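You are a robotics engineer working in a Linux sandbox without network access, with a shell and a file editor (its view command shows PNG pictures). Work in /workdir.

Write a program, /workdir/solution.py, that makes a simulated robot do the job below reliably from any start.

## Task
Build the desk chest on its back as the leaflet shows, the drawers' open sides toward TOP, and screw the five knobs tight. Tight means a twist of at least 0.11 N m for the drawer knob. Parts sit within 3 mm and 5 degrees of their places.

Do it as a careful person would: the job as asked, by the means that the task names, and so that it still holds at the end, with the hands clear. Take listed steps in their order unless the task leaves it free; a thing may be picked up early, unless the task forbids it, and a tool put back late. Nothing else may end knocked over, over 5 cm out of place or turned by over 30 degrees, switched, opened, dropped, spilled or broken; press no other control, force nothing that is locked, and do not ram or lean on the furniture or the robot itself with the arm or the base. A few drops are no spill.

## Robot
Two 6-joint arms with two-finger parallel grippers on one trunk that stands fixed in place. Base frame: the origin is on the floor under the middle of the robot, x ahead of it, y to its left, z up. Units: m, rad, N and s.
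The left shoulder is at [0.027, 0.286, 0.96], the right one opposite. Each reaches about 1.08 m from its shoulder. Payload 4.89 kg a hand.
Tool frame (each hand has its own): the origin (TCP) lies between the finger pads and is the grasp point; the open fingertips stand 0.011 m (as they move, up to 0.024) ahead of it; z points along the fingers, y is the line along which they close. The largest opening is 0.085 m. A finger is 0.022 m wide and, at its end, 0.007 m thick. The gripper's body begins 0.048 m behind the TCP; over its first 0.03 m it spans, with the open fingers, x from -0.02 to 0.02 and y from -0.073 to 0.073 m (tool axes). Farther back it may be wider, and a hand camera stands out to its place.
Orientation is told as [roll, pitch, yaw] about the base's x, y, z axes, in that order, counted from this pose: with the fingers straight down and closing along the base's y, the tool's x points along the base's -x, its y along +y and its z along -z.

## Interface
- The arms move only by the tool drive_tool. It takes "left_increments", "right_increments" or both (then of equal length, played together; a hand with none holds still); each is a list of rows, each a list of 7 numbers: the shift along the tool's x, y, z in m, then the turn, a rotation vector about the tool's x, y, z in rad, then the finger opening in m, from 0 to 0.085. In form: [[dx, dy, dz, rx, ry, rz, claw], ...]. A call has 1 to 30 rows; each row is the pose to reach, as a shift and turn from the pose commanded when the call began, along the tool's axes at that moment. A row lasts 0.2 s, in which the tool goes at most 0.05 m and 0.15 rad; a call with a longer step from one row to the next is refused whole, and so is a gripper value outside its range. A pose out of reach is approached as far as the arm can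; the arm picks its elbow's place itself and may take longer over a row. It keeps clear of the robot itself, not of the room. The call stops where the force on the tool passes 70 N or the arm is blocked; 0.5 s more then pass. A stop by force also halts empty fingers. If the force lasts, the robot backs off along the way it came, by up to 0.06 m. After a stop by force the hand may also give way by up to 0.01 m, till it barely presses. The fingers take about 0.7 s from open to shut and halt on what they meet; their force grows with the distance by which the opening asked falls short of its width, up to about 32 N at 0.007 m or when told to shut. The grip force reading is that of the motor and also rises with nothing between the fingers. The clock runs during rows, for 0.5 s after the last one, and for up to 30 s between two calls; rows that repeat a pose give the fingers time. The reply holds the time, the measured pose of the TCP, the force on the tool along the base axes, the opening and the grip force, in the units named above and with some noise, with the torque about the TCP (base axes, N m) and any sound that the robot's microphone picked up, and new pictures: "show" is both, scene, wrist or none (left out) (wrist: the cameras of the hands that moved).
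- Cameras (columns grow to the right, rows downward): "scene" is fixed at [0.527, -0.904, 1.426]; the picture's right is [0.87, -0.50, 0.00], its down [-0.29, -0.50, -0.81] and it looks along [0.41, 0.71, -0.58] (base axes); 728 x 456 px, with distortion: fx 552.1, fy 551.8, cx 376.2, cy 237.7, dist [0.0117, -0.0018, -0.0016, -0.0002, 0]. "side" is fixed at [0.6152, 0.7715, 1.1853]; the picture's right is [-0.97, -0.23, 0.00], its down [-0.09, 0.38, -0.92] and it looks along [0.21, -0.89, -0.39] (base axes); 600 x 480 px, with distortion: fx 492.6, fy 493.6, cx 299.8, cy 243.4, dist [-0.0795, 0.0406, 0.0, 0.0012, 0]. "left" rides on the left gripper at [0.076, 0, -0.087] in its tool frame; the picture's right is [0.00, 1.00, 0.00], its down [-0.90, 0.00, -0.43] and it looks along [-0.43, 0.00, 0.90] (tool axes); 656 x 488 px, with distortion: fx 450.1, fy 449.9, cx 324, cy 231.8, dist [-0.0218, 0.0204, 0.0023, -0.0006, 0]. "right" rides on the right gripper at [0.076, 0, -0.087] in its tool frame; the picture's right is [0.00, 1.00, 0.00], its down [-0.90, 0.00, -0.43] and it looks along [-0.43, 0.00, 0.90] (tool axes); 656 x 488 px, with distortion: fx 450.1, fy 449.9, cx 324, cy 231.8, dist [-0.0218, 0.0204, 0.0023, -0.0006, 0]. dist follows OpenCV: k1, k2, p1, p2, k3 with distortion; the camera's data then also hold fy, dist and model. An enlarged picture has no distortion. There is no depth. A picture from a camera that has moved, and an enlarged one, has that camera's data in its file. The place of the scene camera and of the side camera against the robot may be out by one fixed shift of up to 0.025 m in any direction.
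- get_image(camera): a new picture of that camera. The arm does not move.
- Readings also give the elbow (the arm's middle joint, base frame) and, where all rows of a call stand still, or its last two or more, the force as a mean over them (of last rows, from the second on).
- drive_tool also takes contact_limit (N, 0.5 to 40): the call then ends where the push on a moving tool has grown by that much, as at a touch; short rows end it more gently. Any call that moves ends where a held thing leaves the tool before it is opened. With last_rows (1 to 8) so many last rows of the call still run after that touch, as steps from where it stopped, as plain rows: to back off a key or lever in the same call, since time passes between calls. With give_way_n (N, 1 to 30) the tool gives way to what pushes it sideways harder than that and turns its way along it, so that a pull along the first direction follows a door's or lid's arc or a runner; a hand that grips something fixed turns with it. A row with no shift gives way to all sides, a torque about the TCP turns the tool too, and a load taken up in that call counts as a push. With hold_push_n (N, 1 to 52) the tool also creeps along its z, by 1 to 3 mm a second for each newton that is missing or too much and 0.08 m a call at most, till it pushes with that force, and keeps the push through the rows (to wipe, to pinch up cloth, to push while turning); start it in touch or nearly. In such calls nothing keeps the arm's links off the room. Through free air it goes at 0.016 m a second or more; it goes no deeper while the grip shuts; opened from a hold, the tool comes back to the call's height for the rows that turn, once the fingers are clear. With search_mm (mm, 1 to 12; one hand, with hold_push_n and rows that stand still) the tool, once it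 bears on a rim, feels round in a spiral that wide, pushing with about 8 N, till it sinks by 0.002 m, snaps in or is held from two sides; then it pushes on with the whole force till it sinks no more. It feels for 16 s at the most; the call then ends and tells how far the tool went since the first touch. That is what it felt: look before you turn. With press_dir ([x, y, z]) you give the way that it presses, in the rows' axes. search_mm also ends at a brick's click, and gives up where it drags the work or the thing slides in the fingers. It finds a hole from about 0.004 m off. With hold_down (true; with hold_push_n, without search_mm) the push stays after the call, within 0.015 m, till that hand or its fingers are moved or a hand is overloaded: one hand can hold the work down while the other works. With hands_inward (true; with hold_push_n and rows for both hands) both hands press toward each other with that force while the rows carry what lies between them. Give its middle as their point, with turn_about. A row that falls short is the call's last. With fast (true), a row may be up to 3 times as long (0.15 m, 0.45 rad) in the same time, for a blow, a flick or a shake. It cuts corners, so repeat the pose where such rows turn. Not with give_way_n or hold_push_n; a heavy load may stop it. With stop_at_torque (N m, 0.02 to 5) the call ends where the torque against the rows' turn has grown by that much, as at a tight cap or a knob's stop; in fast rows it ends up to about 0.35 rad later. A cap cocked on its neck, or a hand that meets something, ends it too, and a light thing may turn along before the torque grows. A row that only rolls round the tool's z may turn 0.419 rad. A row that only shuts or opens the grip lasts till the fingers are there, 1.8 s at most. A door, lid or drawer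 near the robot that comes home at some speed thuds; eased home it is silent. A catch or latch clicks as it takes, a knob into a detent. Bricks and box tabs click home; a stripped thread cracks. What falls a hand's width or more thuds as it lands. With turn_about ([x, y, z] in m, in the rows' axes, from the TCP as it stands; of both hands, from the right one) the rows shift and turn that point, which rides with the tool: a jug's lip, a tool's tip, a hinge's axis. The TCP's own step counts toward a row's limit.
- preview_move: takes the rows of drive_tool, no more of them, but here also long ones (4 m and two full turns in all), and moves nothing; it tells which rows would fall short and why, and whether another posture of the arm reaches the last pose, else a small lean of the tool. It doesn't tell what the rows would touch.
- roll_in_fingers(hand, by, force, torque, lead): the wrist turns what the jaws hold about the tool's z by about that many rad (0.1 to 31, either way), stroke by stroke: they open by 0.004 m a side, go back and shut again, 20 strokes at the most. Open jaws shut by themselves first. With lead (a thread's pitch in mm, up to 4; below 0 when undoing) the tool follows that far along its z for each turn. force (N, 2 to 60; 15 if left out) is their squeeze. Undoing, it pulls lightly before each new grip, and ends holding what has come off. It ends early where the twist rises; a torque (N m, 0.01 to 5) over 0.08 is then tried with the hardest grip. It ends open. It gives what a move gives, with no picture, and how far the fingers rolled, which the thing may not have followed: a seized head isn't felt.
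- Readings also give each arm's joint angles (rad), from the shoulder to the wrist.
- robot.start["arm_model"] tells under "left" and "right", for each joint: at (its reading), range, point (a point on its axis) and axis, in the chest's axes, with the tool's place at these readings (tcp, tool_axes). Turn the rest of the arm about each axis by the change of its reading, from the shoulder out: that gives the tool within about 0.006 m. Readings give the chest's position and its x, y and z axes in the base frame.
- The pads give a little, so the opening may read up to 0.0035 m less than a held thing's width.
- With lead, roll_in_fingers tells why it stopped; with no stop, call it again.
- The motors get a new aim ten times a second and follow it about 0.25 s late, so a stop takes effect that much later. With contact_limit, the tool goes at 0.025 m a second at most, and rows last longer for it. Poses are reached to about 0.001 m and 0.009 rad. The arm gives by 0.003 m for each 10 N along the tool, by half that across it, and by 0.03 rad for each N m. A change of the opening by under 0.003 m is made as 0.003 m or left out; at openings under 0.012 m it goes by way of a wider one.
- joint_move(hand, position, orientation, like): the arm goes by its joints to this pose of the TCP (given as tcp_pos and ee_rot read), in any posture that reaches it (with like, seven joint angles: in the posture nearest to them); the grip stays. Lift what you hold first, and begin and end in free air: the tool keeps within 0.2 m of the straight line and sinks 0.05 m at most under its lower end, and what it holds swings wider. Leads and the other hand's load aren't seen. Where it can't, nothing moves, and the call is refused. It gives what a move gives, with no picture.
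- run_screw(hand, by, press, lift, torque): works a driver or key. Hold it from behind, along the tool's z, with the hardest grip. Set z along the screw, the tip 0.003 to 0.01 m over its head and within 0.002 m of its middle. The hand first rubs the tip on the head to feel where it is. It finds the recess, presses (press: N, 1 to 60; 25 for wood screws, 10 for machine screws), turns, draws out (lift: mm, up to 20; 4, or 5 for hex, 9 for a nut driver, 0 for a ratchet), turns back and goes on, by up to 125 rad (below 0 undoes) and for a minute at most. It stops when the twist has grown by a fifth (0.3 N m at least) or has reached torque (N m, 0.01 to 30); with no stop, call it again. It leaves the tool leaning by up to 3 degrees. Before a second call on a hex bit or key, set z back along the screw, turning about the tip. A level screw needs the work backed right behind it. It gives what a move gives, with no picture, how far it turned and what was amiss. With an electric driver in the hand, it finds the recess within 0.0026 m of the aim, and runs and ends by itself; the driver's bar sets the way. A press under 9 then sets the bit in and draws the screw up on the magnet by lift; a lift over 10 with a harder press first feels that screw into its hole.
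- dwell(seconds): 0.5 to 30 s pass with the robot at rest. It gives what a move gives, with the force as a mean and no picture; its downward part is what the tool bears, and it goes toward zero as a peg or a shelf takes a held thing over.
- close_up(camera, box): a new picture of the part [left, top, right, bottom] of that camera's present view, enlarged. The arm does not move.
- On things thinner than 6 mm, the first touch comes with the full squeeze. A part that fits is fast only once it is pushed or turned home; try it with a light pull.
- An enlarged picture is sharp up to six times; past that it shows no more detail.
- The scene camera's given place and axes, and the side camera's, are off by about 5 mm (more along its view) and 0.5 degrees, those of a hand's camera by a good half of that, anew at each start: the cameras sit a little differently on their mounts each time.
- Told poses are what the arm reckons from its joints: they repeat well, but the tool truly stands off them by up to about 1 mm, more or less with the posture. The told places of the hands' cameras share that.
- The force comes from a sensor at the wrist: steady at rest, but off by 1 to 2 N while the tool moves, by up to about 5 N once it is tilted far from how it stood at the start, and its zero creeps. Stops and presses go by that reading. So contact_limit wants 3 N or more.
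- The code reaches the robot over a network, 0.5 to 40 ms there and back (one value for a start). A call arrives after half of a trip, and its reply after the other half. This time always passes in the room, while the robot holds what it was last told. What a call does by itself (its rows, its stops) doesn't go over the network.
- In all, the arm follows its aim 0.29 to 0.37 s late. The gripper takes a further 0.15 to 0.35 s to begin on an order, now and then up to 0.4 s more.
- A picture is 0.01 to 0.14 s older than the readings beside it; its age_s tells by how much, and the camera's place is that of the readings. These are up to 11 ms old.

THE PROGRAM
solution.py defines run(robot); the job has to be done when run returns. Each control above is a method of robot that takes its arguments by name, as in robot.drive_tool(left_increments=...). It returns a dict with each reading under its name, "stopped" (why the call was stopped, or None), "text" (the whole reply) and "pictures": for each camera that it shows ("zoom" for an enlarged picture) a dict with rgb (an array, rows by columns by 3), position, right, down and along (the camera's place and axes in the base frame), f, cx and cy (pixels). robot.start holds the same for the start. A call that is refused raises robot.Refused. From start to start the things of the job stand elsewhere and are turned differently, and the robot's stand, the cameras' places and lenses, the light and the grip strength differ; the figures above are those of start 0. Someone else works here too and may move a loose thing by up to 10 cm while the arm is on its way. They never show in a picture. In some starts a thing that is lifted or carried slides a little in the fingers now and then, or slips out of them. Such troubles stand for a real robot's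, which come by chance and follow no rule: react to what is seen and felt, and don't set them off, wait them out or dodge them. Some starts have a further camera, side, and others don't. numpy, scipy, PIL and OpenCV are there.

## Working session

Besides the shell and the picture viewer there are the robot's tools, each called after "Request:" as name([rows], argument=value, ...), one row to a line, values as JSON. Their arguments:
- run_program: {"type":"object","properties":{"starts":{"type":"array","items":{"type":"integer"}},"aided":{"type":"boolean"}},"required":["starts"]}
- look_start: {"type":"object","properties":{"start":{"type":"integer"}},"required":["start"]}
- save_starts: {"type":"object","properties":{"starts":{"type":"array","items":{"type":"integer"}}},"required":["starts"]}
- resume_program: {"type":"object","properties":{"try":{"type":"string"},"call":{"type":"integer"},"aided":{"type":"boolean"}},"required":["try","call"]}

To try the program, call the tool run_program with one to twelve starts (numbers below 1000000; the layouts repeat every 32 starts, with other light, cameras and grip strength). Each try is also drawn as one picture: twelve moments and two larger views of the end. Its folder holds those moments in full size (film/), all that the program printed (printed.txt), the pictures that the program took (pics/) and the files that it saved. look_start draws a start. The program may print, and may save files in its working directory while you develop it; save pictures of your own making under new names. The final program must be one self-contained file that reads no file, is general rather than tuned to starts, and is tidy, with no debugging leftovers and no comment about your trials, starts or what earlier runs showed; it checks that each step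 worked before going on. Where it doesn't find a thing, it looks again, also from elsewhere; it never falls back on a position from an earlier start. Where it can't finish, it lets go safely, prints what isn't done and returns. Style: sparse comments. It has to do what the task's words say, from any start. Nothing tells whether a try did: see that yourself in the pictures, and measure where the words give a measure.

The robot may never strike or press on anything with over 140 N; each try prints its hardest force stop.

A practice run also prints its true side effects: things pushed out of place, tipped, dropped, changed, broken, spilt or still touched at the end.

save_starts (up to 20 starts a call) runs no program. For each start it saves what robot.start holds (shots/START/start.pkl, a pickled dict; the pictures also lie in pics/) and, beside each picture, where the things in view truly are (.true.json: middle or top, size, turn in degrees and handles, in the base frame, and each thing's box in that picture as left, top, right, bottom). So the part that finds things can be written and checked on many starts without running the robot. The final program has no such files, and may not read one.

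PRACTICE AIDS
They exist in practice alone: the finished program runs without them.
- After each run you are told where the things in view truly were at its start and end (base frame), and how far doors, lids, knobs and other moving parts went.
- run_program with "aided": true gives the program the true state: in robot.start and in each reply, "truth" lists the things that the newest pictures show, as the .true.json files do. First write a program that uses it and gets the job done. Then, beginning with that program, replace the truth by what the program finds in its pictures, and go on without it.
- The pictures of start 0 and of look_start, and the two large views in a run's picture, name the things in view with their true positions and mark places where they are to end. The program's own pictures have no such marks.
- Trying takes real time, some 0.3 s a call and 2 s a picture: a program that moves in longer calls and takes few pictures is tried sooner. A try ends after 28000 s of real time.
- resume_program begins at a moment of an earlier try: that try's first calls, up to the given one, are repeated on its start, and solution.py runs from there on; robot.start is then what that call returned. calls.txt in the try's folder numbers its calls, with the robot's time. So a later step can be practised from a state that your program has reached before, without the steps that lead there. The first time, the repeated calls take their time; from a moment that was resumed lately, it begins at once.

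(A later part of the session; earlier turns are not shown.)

```bash
cd /workdir && cat src/i_drag.py src/i_knobs.py; cat tl.py; ls runs/054_start56 | head -50; ls runs
```

```text
# ---------------------------------------------------------------- dragging what can't be gripped

CELL, BRINK = 0.005, corners(BENCH)[0, 0] + 0.018


def lie_of(thing):
    """The pose and half sizes of a thing's body, with z its most upright axis and x the longer of the others."""
    body = thing.pose @ thing.shape.body.pose
    up = abs(body[2, :3]).argmax()
    long = np.argmax(thing.shape.body.half * (np.arange(3) != up))
    x, z = body[:3, long], body[:3, up] * np.sign(body[2, up])
    lie = np.r_[np.c_[x, np.cross(z, x), z, place(body)], [[0, 0, 0, 1]]]
    return lie, thing.shape.body.half[[long, 3 - long - up, up]]


def relief(grid, boxes):
    """The height of the highest box over each point of the grid."""
    return np.max([np.maximum(100 - 100 * ray_hits(box, 100 * Z, grid - 100 * Z), 0) for box in boxes], 0).astype(np.float32)


def find_lane(bench, thing):
    """Poses that take a lying thing to open ground or, if it is too wide to grip, partly over the bench's front edge.

    The lane goes up no step and down no high one, and meets loose things only where it has to. None if there is no lane.
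    """
    lie, half = lie_of(thing)
    heading, wide = math.atan2(lie[1, 0], lie[0, 0]), 2 * half[1] > OPEN - SLACK
    extent = abs(upright(0 * Z, -heading) @ lie)[:2, :3] @ half
    grid = level_grid((BRINK + 0.22, lie[1, 3], 0), (0.36, 0.48), CELL)
    yaws, inner = np.arange(-26, 27) * 0.06, np.s_[26:-26:2, 26:-26:2]

    def under(boxes, margin):
        heights, spots = relief(grid, boxes), level_grid(0 * Z, 0.17, CELL)
        masks = (np.all(abs(carry(upright(0 * Z, -heading - yaw), spots)[..., :2]) < extent + margin, -1) for yaw in yaws)
        return np.array([cv2.dilate(heights, np.uint8(mask))[inner] for mask in masks])

    built = [box for other in bench.things if other.seat for box in other.shape.boxes(other.pose)]
    fixed = FIXTURES + [WALL] + LEAFLET.boxes(bench.leaflet) + built
    level, near = under(fixed, -0.002), under(bench.boxes(thing), 0.012 if wide else 0.04)
    spots, nodes = grid[inner], np.arange(level.size).reshape(level.shape)
    toll = 1 + 30 * np.sqrt(near) + 4 * (spots[..., 0] < -0.21) + 20 * (abs(spots[..., 1]) > 0.52)
    if wide:
        off_middle = abs(carry(bench.left.station, spots)[..., 1]) > 0.13  # right before the trunk no hand can lie level
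        at_brink = (abs(spots[..., 0] - BRINK) < CELL) & (norm(spots - place(lie), axis=-1) > 0.04)
        goal = (under(fixed, 0.012) < 0.001) & at_brink & off_middle
    else:
        goal = (near < 0.001) & (abs(spots[..., 0] + 0.1) < 0.1)
    moves = np.array([move for move in itertools.product((-1, 0, 1), repeat=3) if any(move[1:])])
    here = nodes[1:-1, 1:-1, 1:-1].reshape(-1, 1).repeat(len(moves), 1)
    there = here + moves @ nodes.strides // nodes.itemsize
    downhill = (level.flat[there] < level.flat[here] + 0.002) & (level.flat[there] > level.flat[here] - 0.03)
    tolls = toll.flat[there] * norm(moves * (2, 1, 1), axis=1)
    graph = csr_matrix((tolls[downhill], (here[downhill], there[downhill])), (nodes.size,) * 2)
    start = nodes[abs(yaws).argmin()].flat[norm(spots - place(lie), axis=-1).argmin()]
    costs, before = dijkstra(graph, indices=start, return_predecessors=True)
    way = [np.argmin(np.where(goal.ravel(), costs, np.inf))]
    while before[way[0]] >= 0:
        way.insert(0, before[way[0]])
    if len(way) < 2 or not goal.flat[way[-1]]:
        return None
    k, i, j = np.unravel_index(way, nodes.shape)
    return upright(spots[i, j], yaws[k]) @ shifted(thing.pose, *-place(lie)[:2])


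def drag(bench, thing, lane):
    """Presses on the thing with both fingertips and draws it along the lane as far as a hand can. Tells whether one could."""
    (lie, half), boxes = lie_of(thing), bench.boxes(thing)
    yaw, pitch = table(np.arange(24) * PI / 12, np.arange(-4, 5) / 4).T
    gaps = np.clip(2 / np.maximum(abs(np.sin(yaw)) / half[0], abs(np.cos(yaw)) / half[1]) - 0.04, 0, 0.078)
    tools = lie @ tool(vectors(0, 0, half[2] + 0.011 * abs(np.sin(pitch))), yaw, pitch) @ frame(vectors(0, 0, -fingertip(gaps)))
    paths, options = (lane[:28] @ inv(thing.pose))[:, None] @ tools, []
    for arm in bench.arms:
        free = (arm.spare(paths) > 0.01) & (arm.room(paths, gaps, boxes) > 0.002) & (arm.spare(raised(paths, 0.04)) > 0.01)
        counts = np.cumprod(free, 0).sum(0)
        k = np.argmax(counts + 20 * gaps - pitch ** 2 - 0.1 * abs(arm.posture(tools)[1]))
        options.append((counts[k], arm.spare(tools[k]), k, arm))
    count, _, k, arm = max(options, key=lambda option: option[:2])
    if count < 2:
        return False
    bench.clear_for(arm).travel(shifted(tools[k], z=0.03), bench.boxes(), claw=gaps[k], stay=2)
    thing.lost = True
    if arm.move(shifted(tools[k], z=-0.012), step=0.004, contact_limit=6):
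        path = shifted(paths[np.r_[0, :count, count - 1], k], z=arm.goal[2, 3] - tools[k, 2, 3])
        arm.drive(path, hold_push_n=10, press_dir=(-arm.goal[2, :3]).tolist())
        arm.grip(gaps[k] + 0.006)
        thing.pose = lane[count - 1]
    arm.move(shifted(arm.goal, z=0.04), step=0.015)
    bench.find_lost()
    return True


# ---------------------------------------------------------------- the knobs

LEAD = 0.001
LOOSE = KNOB_WIDTH + SLACK
TIGHT = 0.11


def set_on(bench, arm, home):
    """Feels the drawer's front with the knob, then lowers the knob until it sinks over the stud."""
    beside = home @ frame(-0.016 * X)
    bring(bench, arm, shifted(beside, z=0.003))
    arm.move(shifted(beside, z=0.007) @ arm.hold, step=0.01)
    if not arm.move(shifted(beside, z=-0.008) @ arm.hold, step=0.002, contact_limit=5):
        raise Trouble("a knob does not touch the drawer")
    arm.hold = shifted(arm.hold, z=(arm.pose @ inv(arm.hold))[2, 3] - home[2, 3])
    arm.move(*(shifted(T, z=STUD + 0.008) @ arm.hold for T in (beside, home)), step=0.01, stay=2)
    scene, knob = Scene([arm.look()], bench.known(arm.load)), arm.pose @ inv(arm.hold)
    seen = scene.refine(KNOB, knob, (0.002, 0, 0, 0, 0, 0), slacks=(12, 8, 5, 3, 2))
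    if scene.match(KNOB.edges, seen) > 0.3:
        arm.hold = inv(seen) @ arm.pose
    for x, y in NUDGES * 0.8:
        top = shifted(home, x, y, STUD)
        arm.settle(shifted(top, z=0.004) @ arm.hold)
        arm.move(shifted(top, z=-0.0045) @ arm.hold, step=0.0012, stay=3)
        if (arm.pose @ inv(arm.hold))[2, 3] < top[2, 3] - 0.0015:
            return
        arm.move(shifted(top, z=0.005) @ arm.hold)
    raise Trouble("a knob does not find its stud")


def tighten(arm, pose_at, yaw):
    """With the fingers round the seated knob, turns it in small steps until it clearly bears enough torque."""
    free, twists = [], []
    for _ in range(5):
        arm.rest(3)
        free.append(arm.moment[2])
    arm.grip(0)
    for step in range(1, 16):
        arm.drive([pose_at(yaw - 0.035 * step)] * 3)
        twists.append(arm.moment[2] - np.mean(free))
        if any(np.sum(twists[-count:]) / count > TIGHT + margin for count, margin in ((2, 0.1), (5, 0.05), (10, 0.02))):
            return True
    return False


def screw(arm, home, usual_hold, low, high):
    """Turns the knob down stroke by stroke between the two yaws; tells whether it got tight."""
    x, y, start = place(arm.pose @ inv(arm.hold))
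    turn = 0.0

    def pose_at(yaw, ahead=0.0):
        return upright((x, y, max(home[2, 3], start - (turn + ahead) * LEAD / 2 / PI) - 0.001), yaw) @ arm.hold

    def yaw_now():
        return (low + high) / 2 + wrap(yaw_of(arm.pose @ inv(arm.hold)) - (low + high) / 2)

    def arc(start, end, swing):
        return np.linspace(start, end, 2 + int(abs(end - start) / swing))[1:]

    while turn < 55 and abs(arm.gap - KNOB_WIDTH) < 0.003:
        first, free = yaw_now(), arm.moment[2]
        yaws = arc(first, low, 0.14 if turn + first - low < 33 else 0.1)
        stopped = arm.drive([pose_at(yaw, first - yaw) for yaw in yaws], stop_at_torque=0.16) or arm.moment[2] - free > 0.1
        last = yaw_now()
        turn += max(first - last, 0.3)
        arm.hold = usual_hold
        back = [arm.goal] + [shifted(pose_at(yaw), z=0.001) for yaw in arc(last, high, 0.3)]
        arm.drive(back + back[-1:] * 3, claw=[LOOSE] * (len(back) + 2) + [LOOSE if stopped else 0], fast=True)
        if stopped and tighten(arm, pose_at, high):
            return True
    return False


def screw_on(bench, thing, plan):
    arm = bench.clear_for(plan.take.arm)
    low, high = sweep(arm, plan.seat.pose, plan.take.hold, bench.boxes(thing))
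    begun = guided(thing, plan.seat)
    stud = place(thing.pose if begun else plan.seat.pose) * (1, 1, 0) + RIM * Z
    if norm((stud - place(thing.pose))[:2]) > 0.025:
        stud = bench.locate_stud(arm, plan.seat)
    if stud is None:
        raise Trouble(f"the stud for the {plan.seat.name} is not to be seen")
    home = upright(stud + KNOB.height / 2 * Z, np.clip(arm.heading(stud), low + 0.5, high))
    if begun:
        pose = shifted(home, z=max(thing.pose[2, 3] - home[2, 3], 0))
        take(bench, thing, plan.take._replace(pose=pose, tool=pose @ plan.take.hold), lift=False)
    else:
        take(bench, thing, plan.take)
        set_on(bench, arm, home)
    tight = screw(arm, home, plan.take.hold, low, high)
    let_go(bench, arm)
    if not tight:
        raise Trouble("a knob does not get tight")
import sys, glob, pickle, types, os, time, re
src=''.join(open('/workdir/src/'+f).read() for f in sorted(os.listdir('/workdir/src')) if f[1]=='_' and f.endswith('.py'))
open('/workdir/tmp/_all.py','w').write(src); exec(compile(src,'/workdir/tmp/_all.py','exec'))
np.set_printoptions(suppress=True, linewidth=200, precision=4)
def loadv(f,station=None,mount=None):
    d=pickle.load(open(f[:-4]+'.pkl','rb')); p=dict(d['picture']); p['rgb']=cv2.imread(f[:-4]+'.png')[:,:,::-1].copy()
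    a=types.SimpleNamespace(station=d['station'] if station is None else station,mount=d['mount'] if mount is None else mount,cast=d['cast'] if 'cast' in d else cast_of(f),camera=d['camera'] if 'camera' in d else inv(d['station']@d['tool'])@told_pose(p),gap=d.get('gap',0.085),pose=d.get('tool',np.eye(4)))
    a.told=d['station']@d['tool'] if len(d.get('state',{}).get('arms',[[]])[0])==6 else told_pose(p)@inv(a.camera)
    v=View(p,a); v.d=d; v.name=f; T=d['truth']; v.truth=T if isinstance(T,list) or T is None else T['things']; return v
class FakeRobot:
    def __init__(s,n=0): s.start=pickle.load(open(f'/workdir/shots/{n}/start.pkl','rb'))
def draw(sight,shape,T,k=3,pad=15,dots=True):
    v=sight.view; px,_,ok=sight.trace(shape.edges,T); lo=np.maximum(px.min(0)-pad,0).astype(int); hi=np.minimum(px.max(0)+pad,v.size).astype(int)
    if (hi-lo).min()<4: return np.zeros((10,10,3),np.uint8)
    im=cv2.resize((255*(v.rgb[lo[1]:hi[1],lo[0]:hi[0],::-1].clip(0,255)/255)**0.8).astype(np.uint8),None,fx=k,fy=k,interpolation=cv2.INTER_CUBIC)
    if dots:
        for p in px[ok]: cv2.circle(im,tuple((((p-lo+0.5)*k-0.5)*16).astype(int).tolist()),20,(255,255,0),-1,cv2.LINE_AA,4)
    return im
def sheet(ims,cols,size,out='tmp/a.png',labels=None):
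    cells=[]
    for i,im in enumerate(ims):
        s=min(size[0]/im.shape[1],size[1]/im.shape[0]); r=cv2.resize(im,None,fx=s,fy=s,interpolation=cv2.INTER_AREA); c=np.zeros((size[1],size[0],3),np.uint8); c[:r.shape[0],:r.shape[1]]=r[:size[1],:size[0]]
        if labels: cv2.putText(c,labels[i],(2,12),0,0.42,(255,255,255),3); cv2.putText(c,labels[i],(2,12),0,0.42,(0,0,200),1)
        cells.append(c)
    while len(cells)%cols: cells.append(cells[0]*0)
    cv2.imwrite(out,np.vstack([np.hstack(cells[i:i+cols]) for i in range(0,len(cells),cols)]))

_casts={}
def cast_of(f):
    key=os.path.dirname(f),f[-5]
    if key not in _casts:
        _casts[key]=np.zeros(2)
        fs=sorted(glob.glob(key[0]+f'/*_cal_{key[1]}.png'))[1:9]
        if fs:
            last=pickle.load(open(fs[-1][:-4]+'.pkl','rb'))
            _casts[key]=colour_cast([loadv(g,last['station'],last['mount']) for g in fs])
        else: _casts[key]=np.array([0.13,0.29])
    return _casts[key]
def bench_at(f):
    st=pickle.load(open(f,'rb')); st=st.get('state',st); seats=list(itertools.chain(*STEPS)); job=Job(FakeRobot()); b=job.bench; b.leaflet=st['leaflet']
    for a,v in zip(b.arms,st['arms']): a.station,a.mount,a.aim=v[:3]; a.told=a.aim
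    for t,(p,l,s) in zip(b.things,st['things']): t.pose,t.lost,t.seat,t.sure=p,l,None if s is None else seats[s],True
    return job,b
001_cal_r.pkl
001_cal_r.png
002_cal_l.pkl
002_cal_l.png
003_cal_l.pkl
003_cal_l.png
004_cal_l.pkl
004_cal_l.png
005_cal_l.pkl
005_cal_l.png
006_cal_l.pkl
006_cal_l.png
007_cal_l.pkl
007_cal_l.png
008_cal_l.pkl
008_cal_l.png
009_cal_l.pkl
009_cal_l.png
010_cal_l.pkl
010_cal_l.png
011_cal_l.pkl
011_cal_l.png
012_cal_r.pkl
012_cal_r.png
013_cal_r.pkl
013_cal_r.png
014_cal_r.pkl
014_cal_r.png
015_cal_r.pkl
015_cal_r.png
016_cal_r.pkl
016_cal_r.png
017_cal_r.pkl
017_cal_r.png
018_cal_r.pkl
018_cal_r.png
019_cal_r.pkl
019_cal_r.png
020_cal_r.pkl
020_cal_r.png
021_sur_r.pkl
021_sur_r.png
022_sur_r.pkl
022_sur_r.png
023_sur_r.pkl
023_sur_r.png
024_sur_r.pkl
024_sur_r.png
025_sur_r.pkl
025_sur_r.png
040_start73
041_start73
042_start15
043_start73
044_start64
045_start74
046_start74
047_start66
048_start74
049_start66
050_start100
050_start101
050_start102
050_start103
050_start104
050_start105
050_start108
050_start110
050_start96
050_start97
050_start98
050_start99
051_start128
051_start129
051_start131
051_start132
051_start133
051_start134
051_start135
051_start137
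051_start139
051_start141
052_start16
052_start17
052_start18
052_start19
052_start20
052_start21
052_start22
052_start23
052_start24
052_start25
052_start26
052_start27
053_start17
053_start24
053_start25
053_start27
054_start16
054_start17
054_start24
054_start27
054_start56
```

```bash
cd /workdir && cat src/a_base.py src/d_arm.py; ls runs/054_start56/state*; W=170 ./lg.sh 054_start56 | tail -40
```

```text
"""Builds the desk chest on its back: carcass, drawers, knobs.

All work is planned in the frame of the station: origin on the bench under the middle of the back
panel's grooves, x from TOP toward the feet, z up. Each arm measures that frame for itself.
Poses are 4 x 4 matrices; most functions also take stacks of them.
"""
import itertools
import math
from collections import namedtuple
from functools import cached_property, lru_cache, partial

import cv2
import numpy as np
from scipy.optimize import least_squares
from scipy.sparse import csr_matrix
from scipy.sparse.csgraph import dijkstra
from scipy.spatial.transform import Rotation

PI = math.pi
X, Y, Z = np.eye(3)
DOWN = np.diag([-1.0, 1.0, -1.0, 1.0])
OPEN = 0.085
inv = np.linalg.inv
norm = np.linalg.norm


class Trouble(Exception):
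    """A step did not work."""


class Dropped(Trouble):
    """The load has left the fingers."""


# ---------------------------------------------------------------- geometry

def vectors(*parts):
    return np.stack(np.broadcast_arrays(*parts), -1).astype(float)


def table(*columns):
    """All combinations of the values, one to a row."""
    return np.stack(np.meshgrid(*columns, indexing="ij"), -1).reshape(-1, len(columns))


def unit(v):
    return v / np.maximum(norm(v, axis=-1, keepdims=True), 1e-12)


def frame(position=(0, 0, 0), turn=(0, 0, 0)):
    position, turn = np.broadcast_arrays(position, turn)
    T = np.zeros(turn.shape[:-1] + (4, 4))
    T[..., :3, :3] = Rotation.from_rotvec(np.array(turn, float).reshape(-1, 3)).as_matrix().reshape(T[..., :3, :3].shape)
    T[..., :3, 3], T[..., 3, 3] = position, 1
    return T


def upright(position, yaw=0.0):
    return frame(position, vectors(0, 0, yaw))


def tool(position, yaw=0.0, pitch=0.0, roll=0.0):
    """A pose of the tool. Pitch tilts it about the closing line; below 0 the camera goes down."""
    return upright(position, yaw) @ frame(turn=vectors(0, pitch, 0)) @ frame(turn=vectors(roll, 0, 0)) @ DOWN


def turn_of(T):
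    return Rotation.from_matrix(T[..., :3, :3].reshape(-1, 3, 3)).as_rotvec().reshape(T[..., 0, :3].shape)


def place(T):
    return T[..., :3, 3]


def shifted(T, x=0.0, y=0.0, z=0.0):
    return frame(vectors(x, y, z)) @ T


def carry(T, points):
    points = np.asarray(points, float)
    return points @ np.swapaxes(T[..., :3, :3], -1, -2) + (T[..., None, :3, 3] if points.ndim > 1 else place(T))


def wrap(angle):
    return (angle + PI) % (2 * PI) - PI


def yaw_of(T):
    """The part of a pose's turn that is about the upright."""
    return math.atan2(T[1, 0] - T[0, 1], T[0, 0] + T[1, 1])


def between(start, end, step, swing, turns=0):
    """Poses along a straight line, without its start; the yaw goes the short way, plus some whole turns."""
    yaw = yaw_of(end @ inv(start)) + 2 * PI * turns
    tilt, shift = turn_of(upright(0 * Z, -yaw) @ end @ inv(start)), place(end) - place(start)
    count = max(1, math.ceil(max(norm(shift) / step, math.hypot(yaw, norm(tilt)) / swing) - 0.01))
    shares = np.arange(1, count + 1) / count
    poses = upright(0 * Z, shares * yaw) @ frame(turn=shares[:, None] * tilt) @ start
    poses[:, :3, 3] = place(start) + shares[:, None] * shift
    return poses


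Box = namedtuple("Box", "pose half")


def block(x, y, z):
    low, high = np.transpose([x, y, z])
    return Box(frame((low + high) / 2), (high - low) / 2)


def corners(box):
    return carry(box.pose, table((-1, 1), (-1, 1), (-1, 1)) * box.half)


def clearance(centres, radii, boxes, far=0.06):
    """The least distance of each set of balls from the boxes; below 0 where they overlap."""
    sets = centres.reshape(-1, *centres.shape[-2:])
    least, reach = np.full(len(sets), far), np.reshape(radii, (-1, 1)) + far
    low, high = (sets - reach).min(1), (sets + reach).max(1)
    for box in boxes:
        extent = abs(box.pose[:3, :3]) @ box.half
        near = np.all((place(box.pose) + extent > low) & (place(box.pose) - extent < high), 1)
        if near.any():
            x, y, z = abs(box.pose[:3, :3].T @ (sets[near] - place(box.pose)).reshape(-1, 3).T) - box.half[:, None]
            distance = np.sqrt(sum(np.maximum(v, 0) ** 2 for v in (x, y, z))) + np.minimum(np.maximum(np.maximum(x, y), z), 0)
            least[near] = np.minimum(least[near], (distance.reshape(-1, sets.shape[1]) - radii).min(1))
    return least.reshape(centres.shape[:-2])


def headroom(centres, radii, boxes, margin, step=0.005, most=0.3):
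    """How far each set of balls has to rise to clear the boxes by the margin."""
    rise, low = np.zeros(len(centres)), np.arange(len(centres))
    while len(low):
        short = margin - clearance(centres[low] + rise[low, None, None] * Z, radii, boxes, margin)
        rise[low] += np.maximum(short, step) * (short > 1e-4)
        low = low[(short > 1e-4) & (rise[low] <= most)]
    return rise


def ray_hits(box, eye, rays):
    """How many lengths of each ray it takes from the eye to the box."""
    origin, rays = (eye - place(box.pose)) @ box.pose[:3, :3], rays @ box.pose[:3, :3] + 1e-12
    one, other = (box.half - origin) / rays, (-box.half - origin) / rays
    enters, leaves = np.minimum(one, other).max(-1), np.maximum(one, other).min(-1)
    return np.where((enters < leaves) & (leaves > 0), enters, np.inf)


def level_grid(centre, reach, step):
    """Points on a level plane; the rows go along x, the columns along y."""
    x, y = (np.arange(-round(r / step), round(r / step) + 1) * step for r in np.broadcast_to(reach, 2))
    return vectors(x[:, None], y, 0) + centre


def fingertip(gap):
    """How far the fingertips stand ahead of the TCP."""
    return 0.024 - 0.013 * (gap / OPEN) ** 2


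def hand_balls(gap, slack=0.0):
    """Centres and radii of balls that fill the hand as it shuts by the slack to the gap; the fingers come first."""
    tip, pad = fingertip(gap), np.minimum(gap + slack, OPEN) / 2
    knuckle = tip - 0.089 - 0.1 * gap
    pairs = [(0.0075, pad + 0.0035, tip - 0.0035, 0.0035), (0.0045, pad + 0.007, tip - 0.013, 0.007),
             (0.0045, pad + 0.007, tip - 0.025, 0.007), (0.007, pad + 0.010, tip - 0.042, 0.009),
             (0.004, pad + 0.023, tip - 0.049, 0.008), (0.012, pad / 2 + 0.0125, tip / 2 - 0.061, 0.007)]
    finger = [(sign * x, y, z, r) for x, y, z, r in pairs for sign in (-1, 1)]
    finger += [(0, pad / 2 + 0.040, (tip - 0.049 + knuckle) / 2, 0.011), (0, 0.057, knuckle, 0.012)]
    body = [(0.008, 0, -0.060, 0.012), (-0.008, 0, -0.060, 0.012), (0, 0, -0.125, 0.044), (0, 0, -0.175, 0.046),
            (-0.045, 0, -0.098, 0.026), (0.087, 0, -0.097, 0.022)]
    balls = finger + [(x, -y, z, r) for x, y, z, r in finger] + body
    return np.stack([vectors(x + 0 * pad, y, z) for x, y, z, _ in balls], -2), np.array([ball[3] for ball in balls])


# ---------------------------------------------------------------- the arms

UPPER_ARM, FOREARM = 0.425, 0.392
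SLACK = 0.010  # the least by which the fingers open wider than what they take
GIVE = 0.00045  # of the arm, for each newton
SENSOR = 0.145  # behind the TCP; the moment about it is free of the force's noise
BLANKET = block((-0.6, 0.6), (-0.9, 0.9), (-0.1, 0.1))  # an empty hand travels over all that may stand on the bench
DETOURS = [(0, 0), (-0.04, 0), (-0.1, 0), (-0.2, 0), (-0.3, 0), (-0.1, 0.1), (-0.1, -0.1), (0, 0.1), (0, -0.1), (0.06, 0)]


def camera_pose(target, distance, heading, dip):
    """The pose of the tool from which its camera looks at the target."""
    along = np.array([math.cos(heading) * math.cos(dip), math.sin(heading) * math.cos(dip), -math.sin(dip)])
    return tool(target - along * distance, heading, dip + 0.444 - PI / 2) @ frame((-0.076, 0, 0.087))


def backed(T, by=0.05):
    return T @ frame(-by * Z)


class Arm:
    """Hold is the pose of the tool in the frame of its load; failed lists poses at which a step did not work."""

    def __init__(self, robot, name):
        self.robot, self.name = robot, name
        self.side = 1 if name == "left" else -1
        self.shoulder = np.array([0.06, 0.42 * self.side, 0.96])
        self.station, self.mount, self.cast = frame((0.85, 0, 0.74)), np.eye(4), np.zeros(2)
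        self.claw, self.failed, self.squints, self.balks = OPEN, [], [], 0
        self.load = self.hold = self.width = None
        self.read(robot.start)
        self.aim, self.camera = self.told, inv(self.told) @ told_pose(robot.start["pictures"][name])

    def read(self, reply):
        self.reply = reply
        self.told = tool(reply[self.name + "_tcp_pos"], *reply[self.name + "_ee_rot"][::-1])
        self.force = self.station[:3, :3].T @ reply[self.name + "_force"]
        self.moment = self.station[:3, :3].T @ reply[self.name + "_moment"]
        self.wrist_moment = self.moment + np.cross(SENSOR * self.pose[:3, 2], self.force)
        self.gap = reply[self.name + "_opening"]

    @property
    def pose(self):
        return inv(self.station) @ self.told

    @property
    def goal(self):
        return inv(self.station) @ self.aim

    @property
    def base(self):
        return carry(inv(self.station), self.shoulder)

    def heading(self, point):
        return math.atan2(point[1] - self.base[1], point[0] - self.base[0])

    def posture(self, T):
        """The reach to spare (-1 where a joint is out of its range), the last joint's angle, the wrist's three joints."""
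        T = self.station @ T
        wrist = place(T) - 0.242 * T[..., :3, 2] - self.shoulder
        offset = self.side * np.arcsin(0.134 / np.maximum(norm(wrist[..., :2], axis=-1), 0.2))
        azimuth = np.arctan2(wrist[..., 1], wrist[..., 0]) + offset
        across = vectors(-np.sin(azimuth), np.cos(azimuth), 0)
        link = np.cross(T[..., :3, 2], across)
        spin = np.arctan2(*(-np.sum(T[..., :3, k] * link, -1) for k in (1, 0)))
        knee = wrist - 0.1 * unit(link)
        joints = np.stack([wrist, knee, knee + self.side * 0.134 * across], -2)
        reach = norm(joints[..., 2, :], axis=-1)
        toward_forearm = self.side * np.sum(T[..., :3, 2] * across, -1)
        to_knee, to_wrist = (np.arctan2(np.cross(v, across)[..., 2], v[..., 2]) for v in (knee, link))
        forearm = to_knee + np.arccos(np.clip((reach ** 2 + FOREARM ** 2 - UPPER_ARM ** 2) / (2 * reach * FOREARM), -1, 1))
        in_range = (abs(toward_forearm + 0.1) < 0.8) & (abs(spin) < 2.9) & (forearm - to_wrist < 3.12)
        able = in_range & (reach > 0.297) & (self.side * wrist[..., 1] > -0.7)
        return np.where(able, UPPER_ARM + FOREARM - reach, -1), spin, carry(inv(self.station), joints + self.shoulder)

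    def spare(self, T):
        return self.posture(T)[0]

    def balls(self, T, gap, slack=0.0):
        centres, radii = hand_balls(gap, slack)
        return np.concatenate([carry(T, centres), self.posture(T)[2]], -2), np.r_[radii, [0.062] * 3]

    def room(self, T, gap, boxes, slack=0.0, far=0.02):
        return clearance(*self.balls(T, gap, slack), boxes, far)

    def drive(self, poses, claw=None, **options):
        """Runs through the poses. Tells whether a touch ended the move."""
        claws = np.broadcast_to(self.claw if claw is None else claw, len(poses))
        self.claw = claws[-1]
        for first in range(0, len(poses), 30):
            steps = inv(self.goal) @ np.array(poses[first:first + 30])
            rows = np.round(np.c_[place(steps), turn_of(steps), claws[first:first + 30]], 4)
            try:
                self.read(self.robot.drive_tool(**{self.name + "_increments": rows.tolist()}, **options))
            except self.robot.Refused as refusal:
                raise Trouble(f"a move of the {self.name} arm was refused: {refusal}") from refusal
            start, self.aim = self.aim, self.aim @ frame(rows[-1, :3], rows[-1, 3:6])
            why = self.reply["stopped"]
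            if why and "as far along as the tool got" in why:
                way = unit(place(self.aim) - place(start))
                self.aim = frame(way * (way @ (place(self.told) - place(self.aim)))) @ self.aim
                return True
            if why:
                self.aim = self.told
                if self.load and ("left the tool" in why or self.gap < self.width - 0.004):
                    self.lose_load()
                if "torque grew" in why:
                    return True
                raise Trouble(f"the {self.name} arm stopped: {why}")
        if "hold_push_n" in options:
            self.aim = shifted(self.aim, z=self.told[2, 3] - self.aim[2, 3] - GIVE * options["hold_push_n"])
        if norm(place(self.told) - place(self.aim)) > 0.02:
            self.aim, self.balks = self.told, self.balks + 1
            raise Trouble(f"the {self.name} arm fell short")
        return False

    def lose_load(self):
        thing, self.load = self.load, None
        thing.pose, thing.lost = self.pose @ inv(self.hold), True
        self.grip(self.width + SLACK)
        self.move(backed(self.goal), step=0.02)
        raise Dropped(f"a {thing.shape.name} slipped out of the fingers")

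    def move(self, *poses, step=0.04, swing=0.13, stay=0, **options):
        path = [self.goal]
        for T in poses:
            path.extend(between(path[-1], T, step, swing))
        return self.drive(path[1:] + path[-1:] * stay, **options)

    def grip(self, claw):
        self.drive([self.goal], claw=min(claw, OPEN))

    def rest(self, rows=4):
        """Stands still, for steady readings."""
        self.drive([self.goal] * rows)

    def settle(self, T, lever=0.05):
        """Moves to T and takes out what the joints fall short of it."""
        self.move(T)
        for attempt in range(5):
            miss = inv(T) @ self.pose
            if math.hypot(norm(place(miss)), lever * norm(turn_of(miss))) < 0.0008 + 0.0001 * attempt:
                break
            self.aim = self.told
            self.move(T)

    def route(self, start, end, boxes, load=None, width=OPEN):
        """A way over the boxes, or None. A load, given as points in the tool frame, is carried as low as may be.

        Tall boxes may be passed as closely as the ends of the way lie to them.
        """
        def balls(path):
            centres, radii = self.balls(path, width)
            if load is None:
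                return centres, radii
            return np.concatenate([centres, carry(path, load)], 1), np.r_[radii, [0.004] * len(load)]

        step, margin = (0.04, 0.03) if load is None else (0.02, 0.025)
        routes, ends = [], balls(np.array([start, end]))
        berths = [([box for box in boxes if corners(box)[:, 2].max() <= 0.25] + [BLANKET] * (load is None), margin)]
        berths += [([box], clearance(*ends, [box], margin).min() - 0.002) for box in boxes if corners(box)[:, 2].max() > 0.25]
        for (x, y), turns in itertools.product(DETOURS, (0, 1, -1)):
            stops = [start, shifted(start, x, y), shifted(end, x, y), end]
            legs = [between(a, b, step, 0.125, n) for a, b, n in zip(stops, stops[1:], (0, turns, 0))]
            path = np.concatenate([[start], *legs, [end]] if x or y else [[start], legs[1], [end]])
            if self.spare(path[1:]).min() < -0.1:
                continue
            if load is not None:
                path[:, 2, 3] = min(start[2, 3], end[2, 3])
            (centres, radii), rise = balls(path), np.zeros(len(path))
            for group, berth in berths:
                rise += headroom(centres + rise[:, None, None] * Z, radii, group, berth)
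            needed = path[:, 2, 3] + rise
            needed[[0, -2]] = np.maximum(needed[[0, -2]], (start[2, 3], end[2, 3]))
            count = np.arange(len(path))
            path[:, 2, 3] = np.max(needed - 0.04 * np.maximum(abs(count[:, None] - count) - 0.5, 0), 1)
            path[-1] = end
            if self.spare(path[1:]).min() >= min(0.002, self.spare(start) - 0.003) and needed.max() < 0.75:
                if load is None:
                    return path
                middles = carry(path, load.mean(0))
                off_bench = clearance(middles[:, None] * (1, 1, 0), 0, [BENCH]) > 0
                routes.append((np.sum(0.02 + carry(path, load)[..., 2].min(1) + off_bench), len(routes), path))
        return min(routes)[2] if routes else None

    def unwind(self):
        """Goes back by the joints to how the arm stood at the start."""
        position, turn, angles = (self.robot.start[f"{self.name}_{key}"] for key in ("tcp_pos", "ee_rot", "joint angles"))
        try:
            self.read(self.robot.joint_move(hand=self.name, position=position, orientation=turn, like=angles))
        except self.robot.Refused as refusal:
            raise Trouble(f"the {self.name} arm is stuck: {refusal}") from refusal
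        finally:
            self.aim, self.balks = self.told, 0

    def travel(self, end, boxes, **options):
        if self.balks >= 3 and not self.load:
            self.unwind()
        load = (carry(inv(self.hold), self.load.shape.core), self.width) if self.load else ()
        path = self.route(self.goal, end, boxes, *load)
        if path is None:
            raise Trouble(f"the {self.name} arm has no way to {np.round(place(end), 3)}")
        self.move(*path[int(np.allclose(path[0], self.goal)):], step=0.048, swing=0.14, **options)
        lag = inv(self.aim) @ self.told
        self.aim, self.balks = self.aim @ frame(0.3 * place(lag), 0.3 * turn_of(lag)), 0

    def look(self):
        return View(self.robot.get_image(camera=self.name)["pictures"][self.name], self)

    def watch(self, target):
        """A picture of the target from the parking place, enlarged twice and trued by the screws seen from there so far."""
        usual = self.robot.start["pictures"][self.name]
        x, y, z = carry(inv(self.pose @ self.camera), target)
        half = np.array(usual["rgb"].shape[1::-1]) // 2
        corner = np.clip(np.array([x, y]) / max(z, 0.01) * usual["f"] + half / 2, 0, half).astype(int)
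        view = View(self.robot.close_up(camera=self.name, box=np.r_[corner, corner + half].tolist())["pictures"]["zoom"], self)
        self.squints += [pixel - view.project(screw) for screw in SCREWS if (pixel := find_screw(view, screw, 0.01)) is not None]
        view.middle += np.median(self.squints or [(0, 0)], 0)
        return view
runs/054_start56/state_1010.pkl
runs/054_start56/state_1029.pkl
runs/054_start56/state_111.pkl
runs/054_start56/state_142.pkl
runs/054_start56/state_172.pkl
runs/054_start56/state_206.pkl
runs/054_start56/state_236.pkl
runs/054_start56/state_266.pkl
runs/054_start56/state_296.pkl
runs/054_start56/state_329.pkl
runs/054_start56/state_361.pkl
runs/054_start56/state_397.pkl
runs/054_start56/state_432.pkl
runs/054_start56/state_453.pkl
runs/054_start56/state_485.pkl
runs/054_start56/state_51.pkl
runs/054_start56/state_519.pkl
runs/054_start56/state_551.pkl
runs/054_start56/state_616.pkl
runs/054_start56/state_697.pkl
runs/054_start56/state_766.pkl
runs/054_start56/state_82.pkl
runs/054_start56/state_838.pkl
runs/054_start56/state_858.pkl
runs/054_start56/state_877.pkl
runs/054_start56/state_896.pkl
runs/054_start56/state_915.pkl
runs/054_start56/state_934.pkl
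runs/054_start56/state_953.pkl
runs/054_start56/state_972.pkl
runs/054_start56/state_991.pkl
PLAN knob T[ 0.1454 -0.1117  0.0105][ 1.15 -0.95  1.47]  NONE
 LANE 23 T[ 0.148  -0.1117  0.0105][ 1.15 -0.95  1.47] T[-0.002  -0.2217  0.0105][ 1.15 -0.95  1.47] 0s
TROUBLE there is no way to get at the knob 5
 check 270_rev_r knob ok s0.66 vis0.37 d[-0.2 -0.7 -0.4][-48   0 -12] truth[-120   51   96] y-143.0 t0
ADVANCE call 934 open 1
 check 272_study_r knob ok s0.58 vis0.42 d[-2.4 -1.4 -3.4][-28   0  -7] truth[-121   48  100] y-143.0 t0
PLAN knob T[ 0.1471 -0.1083  0.0071][ 1.1  -0.98  1.4 ]  NONE
 LANE 24 T[ 0.148  -0.1083  0.0071][ 1.1  -0.98  1.4 ] T[-0.002  -0.2183  0.0071][ 1.06 -1.01  1.36] 1s
TROUBLE there is no way to get at the knob 5
 check 279_rev_r knob ok s0.66 vis0.35 d[2.8 2.4 3.9][82  0 20] truth[-119   51   96] y-143.0 t0
ADVANCE call 953 open 1
 check 281_study_r knob ok s0.69 vis0.40 d[ 0.6  0.  -0. ][-22   0  -5] truth[-119   51   95] y-143.0 t0
PLAN knob T[ 0.145  -0.1115  0.0113][ 1.14 -0.96  1.45]  NONE
 LANE 24 T[ 0.148  -0.1115  0.0113][ 1.14 -0.96  1.45] T[-0.002  -0.2215  0.0113][ 1.14 -0.96  1.45] 1s
TROUBLE there is no way to get at the knob 5
 check 288_rev_r knob ok s0.67 vis0.36 d[-0.6 -0.4 -0.3][-28   0  -7] truth[-119   51   96] y-143.0 t0
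ADVANCE call 972 open 1
 check 290_study_r knob ok s0.64 vis0.39 d[-0.4 -0.  -0.2][48  0 12] truth[-119   51   96] y-143.0 t0
PLAN knob T[ 0.1453 -0.1112  0.0102][ 1.15 -0.95  1.47]  NONE
 LANE 23 T[ 0.148  -0.1112  0.0102][ 1.15 -0.95  1.47] T[-0.002  -0.2212  0.0102][ 1.15 -0.95  1.47] 1s
TROUBLE there is no way to get at the knob 5
 check 297_rev_r knob ok s0.65 vis0.36 d[1.2 0.8 1. ][-11   0  -3] truth[-118   52   95] y-143.0 t0
ADVANCE call 991 open 1
 check 299_study_r knob ok s0.63 vis0.38 d[-0.4 -0.5 -0.3][-7  0 -2] truth[-119   51   96] y-143.0 t0
PLAN knob T[ 0.1451 -0.1118  0.0112][ 1.14 -0.96  1.45]  NONE
 LANE 24 T[ 0.148  -0.1118  0.0112][ 1.14 -0.96  1.45] T[-0.002  -0.2218  0.0112][ 1.14 -0.96  1.45] 1s
TROUBLE there is no way to get at the knob 5
 check 306_rev_r knob ok s0.67 vis0.37 d[-0.2 -0.4 -0.3][-24   0  -6] truth[-119   51   96] y-143.0 t0
ADVANCE call 1010 open 1
 check 308_study_r knob ok s0.64 vis0.39 d[-0.1  0.4  0. ][31  0  8] truth[-119   51   96] y-143.0 t0
PLAN knob T[ 0.1451 -0.1116  0.0108][ 1.14 -0.95  1.46]  NONE
 LANE 23 T[ 0.148  -0.1116  0.0108][ 1.14 -0.95  1.46] T[-0.002  -0.2216  0.0108][ 1.14 -0.95  1.46] 1s
TROUBLE there is no way to get at the knob 5
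 check 315_rev_r knob ok s0.67 vis0.37 d[ 0.1 -0.3  0.3][-48   0 -12] truth[-119   51   96] y-143.0 t0
ADVANCE call 1029 open 1
 check 317_study_r knob ok s0.64 vis0.39 d[-0.4  0.2 -0.3][54  0 13] truth[-119   51   96] y-143.0 t0
PLAN knob T[ 0.1452 -0.1116  0.0105][ 1.15 -0.95  1.46]  NONE
 LANE 23 T[ 0.148  -0.1116  0.0105][ 1.15 -0.95  1.46] T[-0.002  -0.2216  0.0105][ 1.15 -0.95  1.46] 1s
TROUBLE there is no way to get at the knob 5
END ['knob 5']
```

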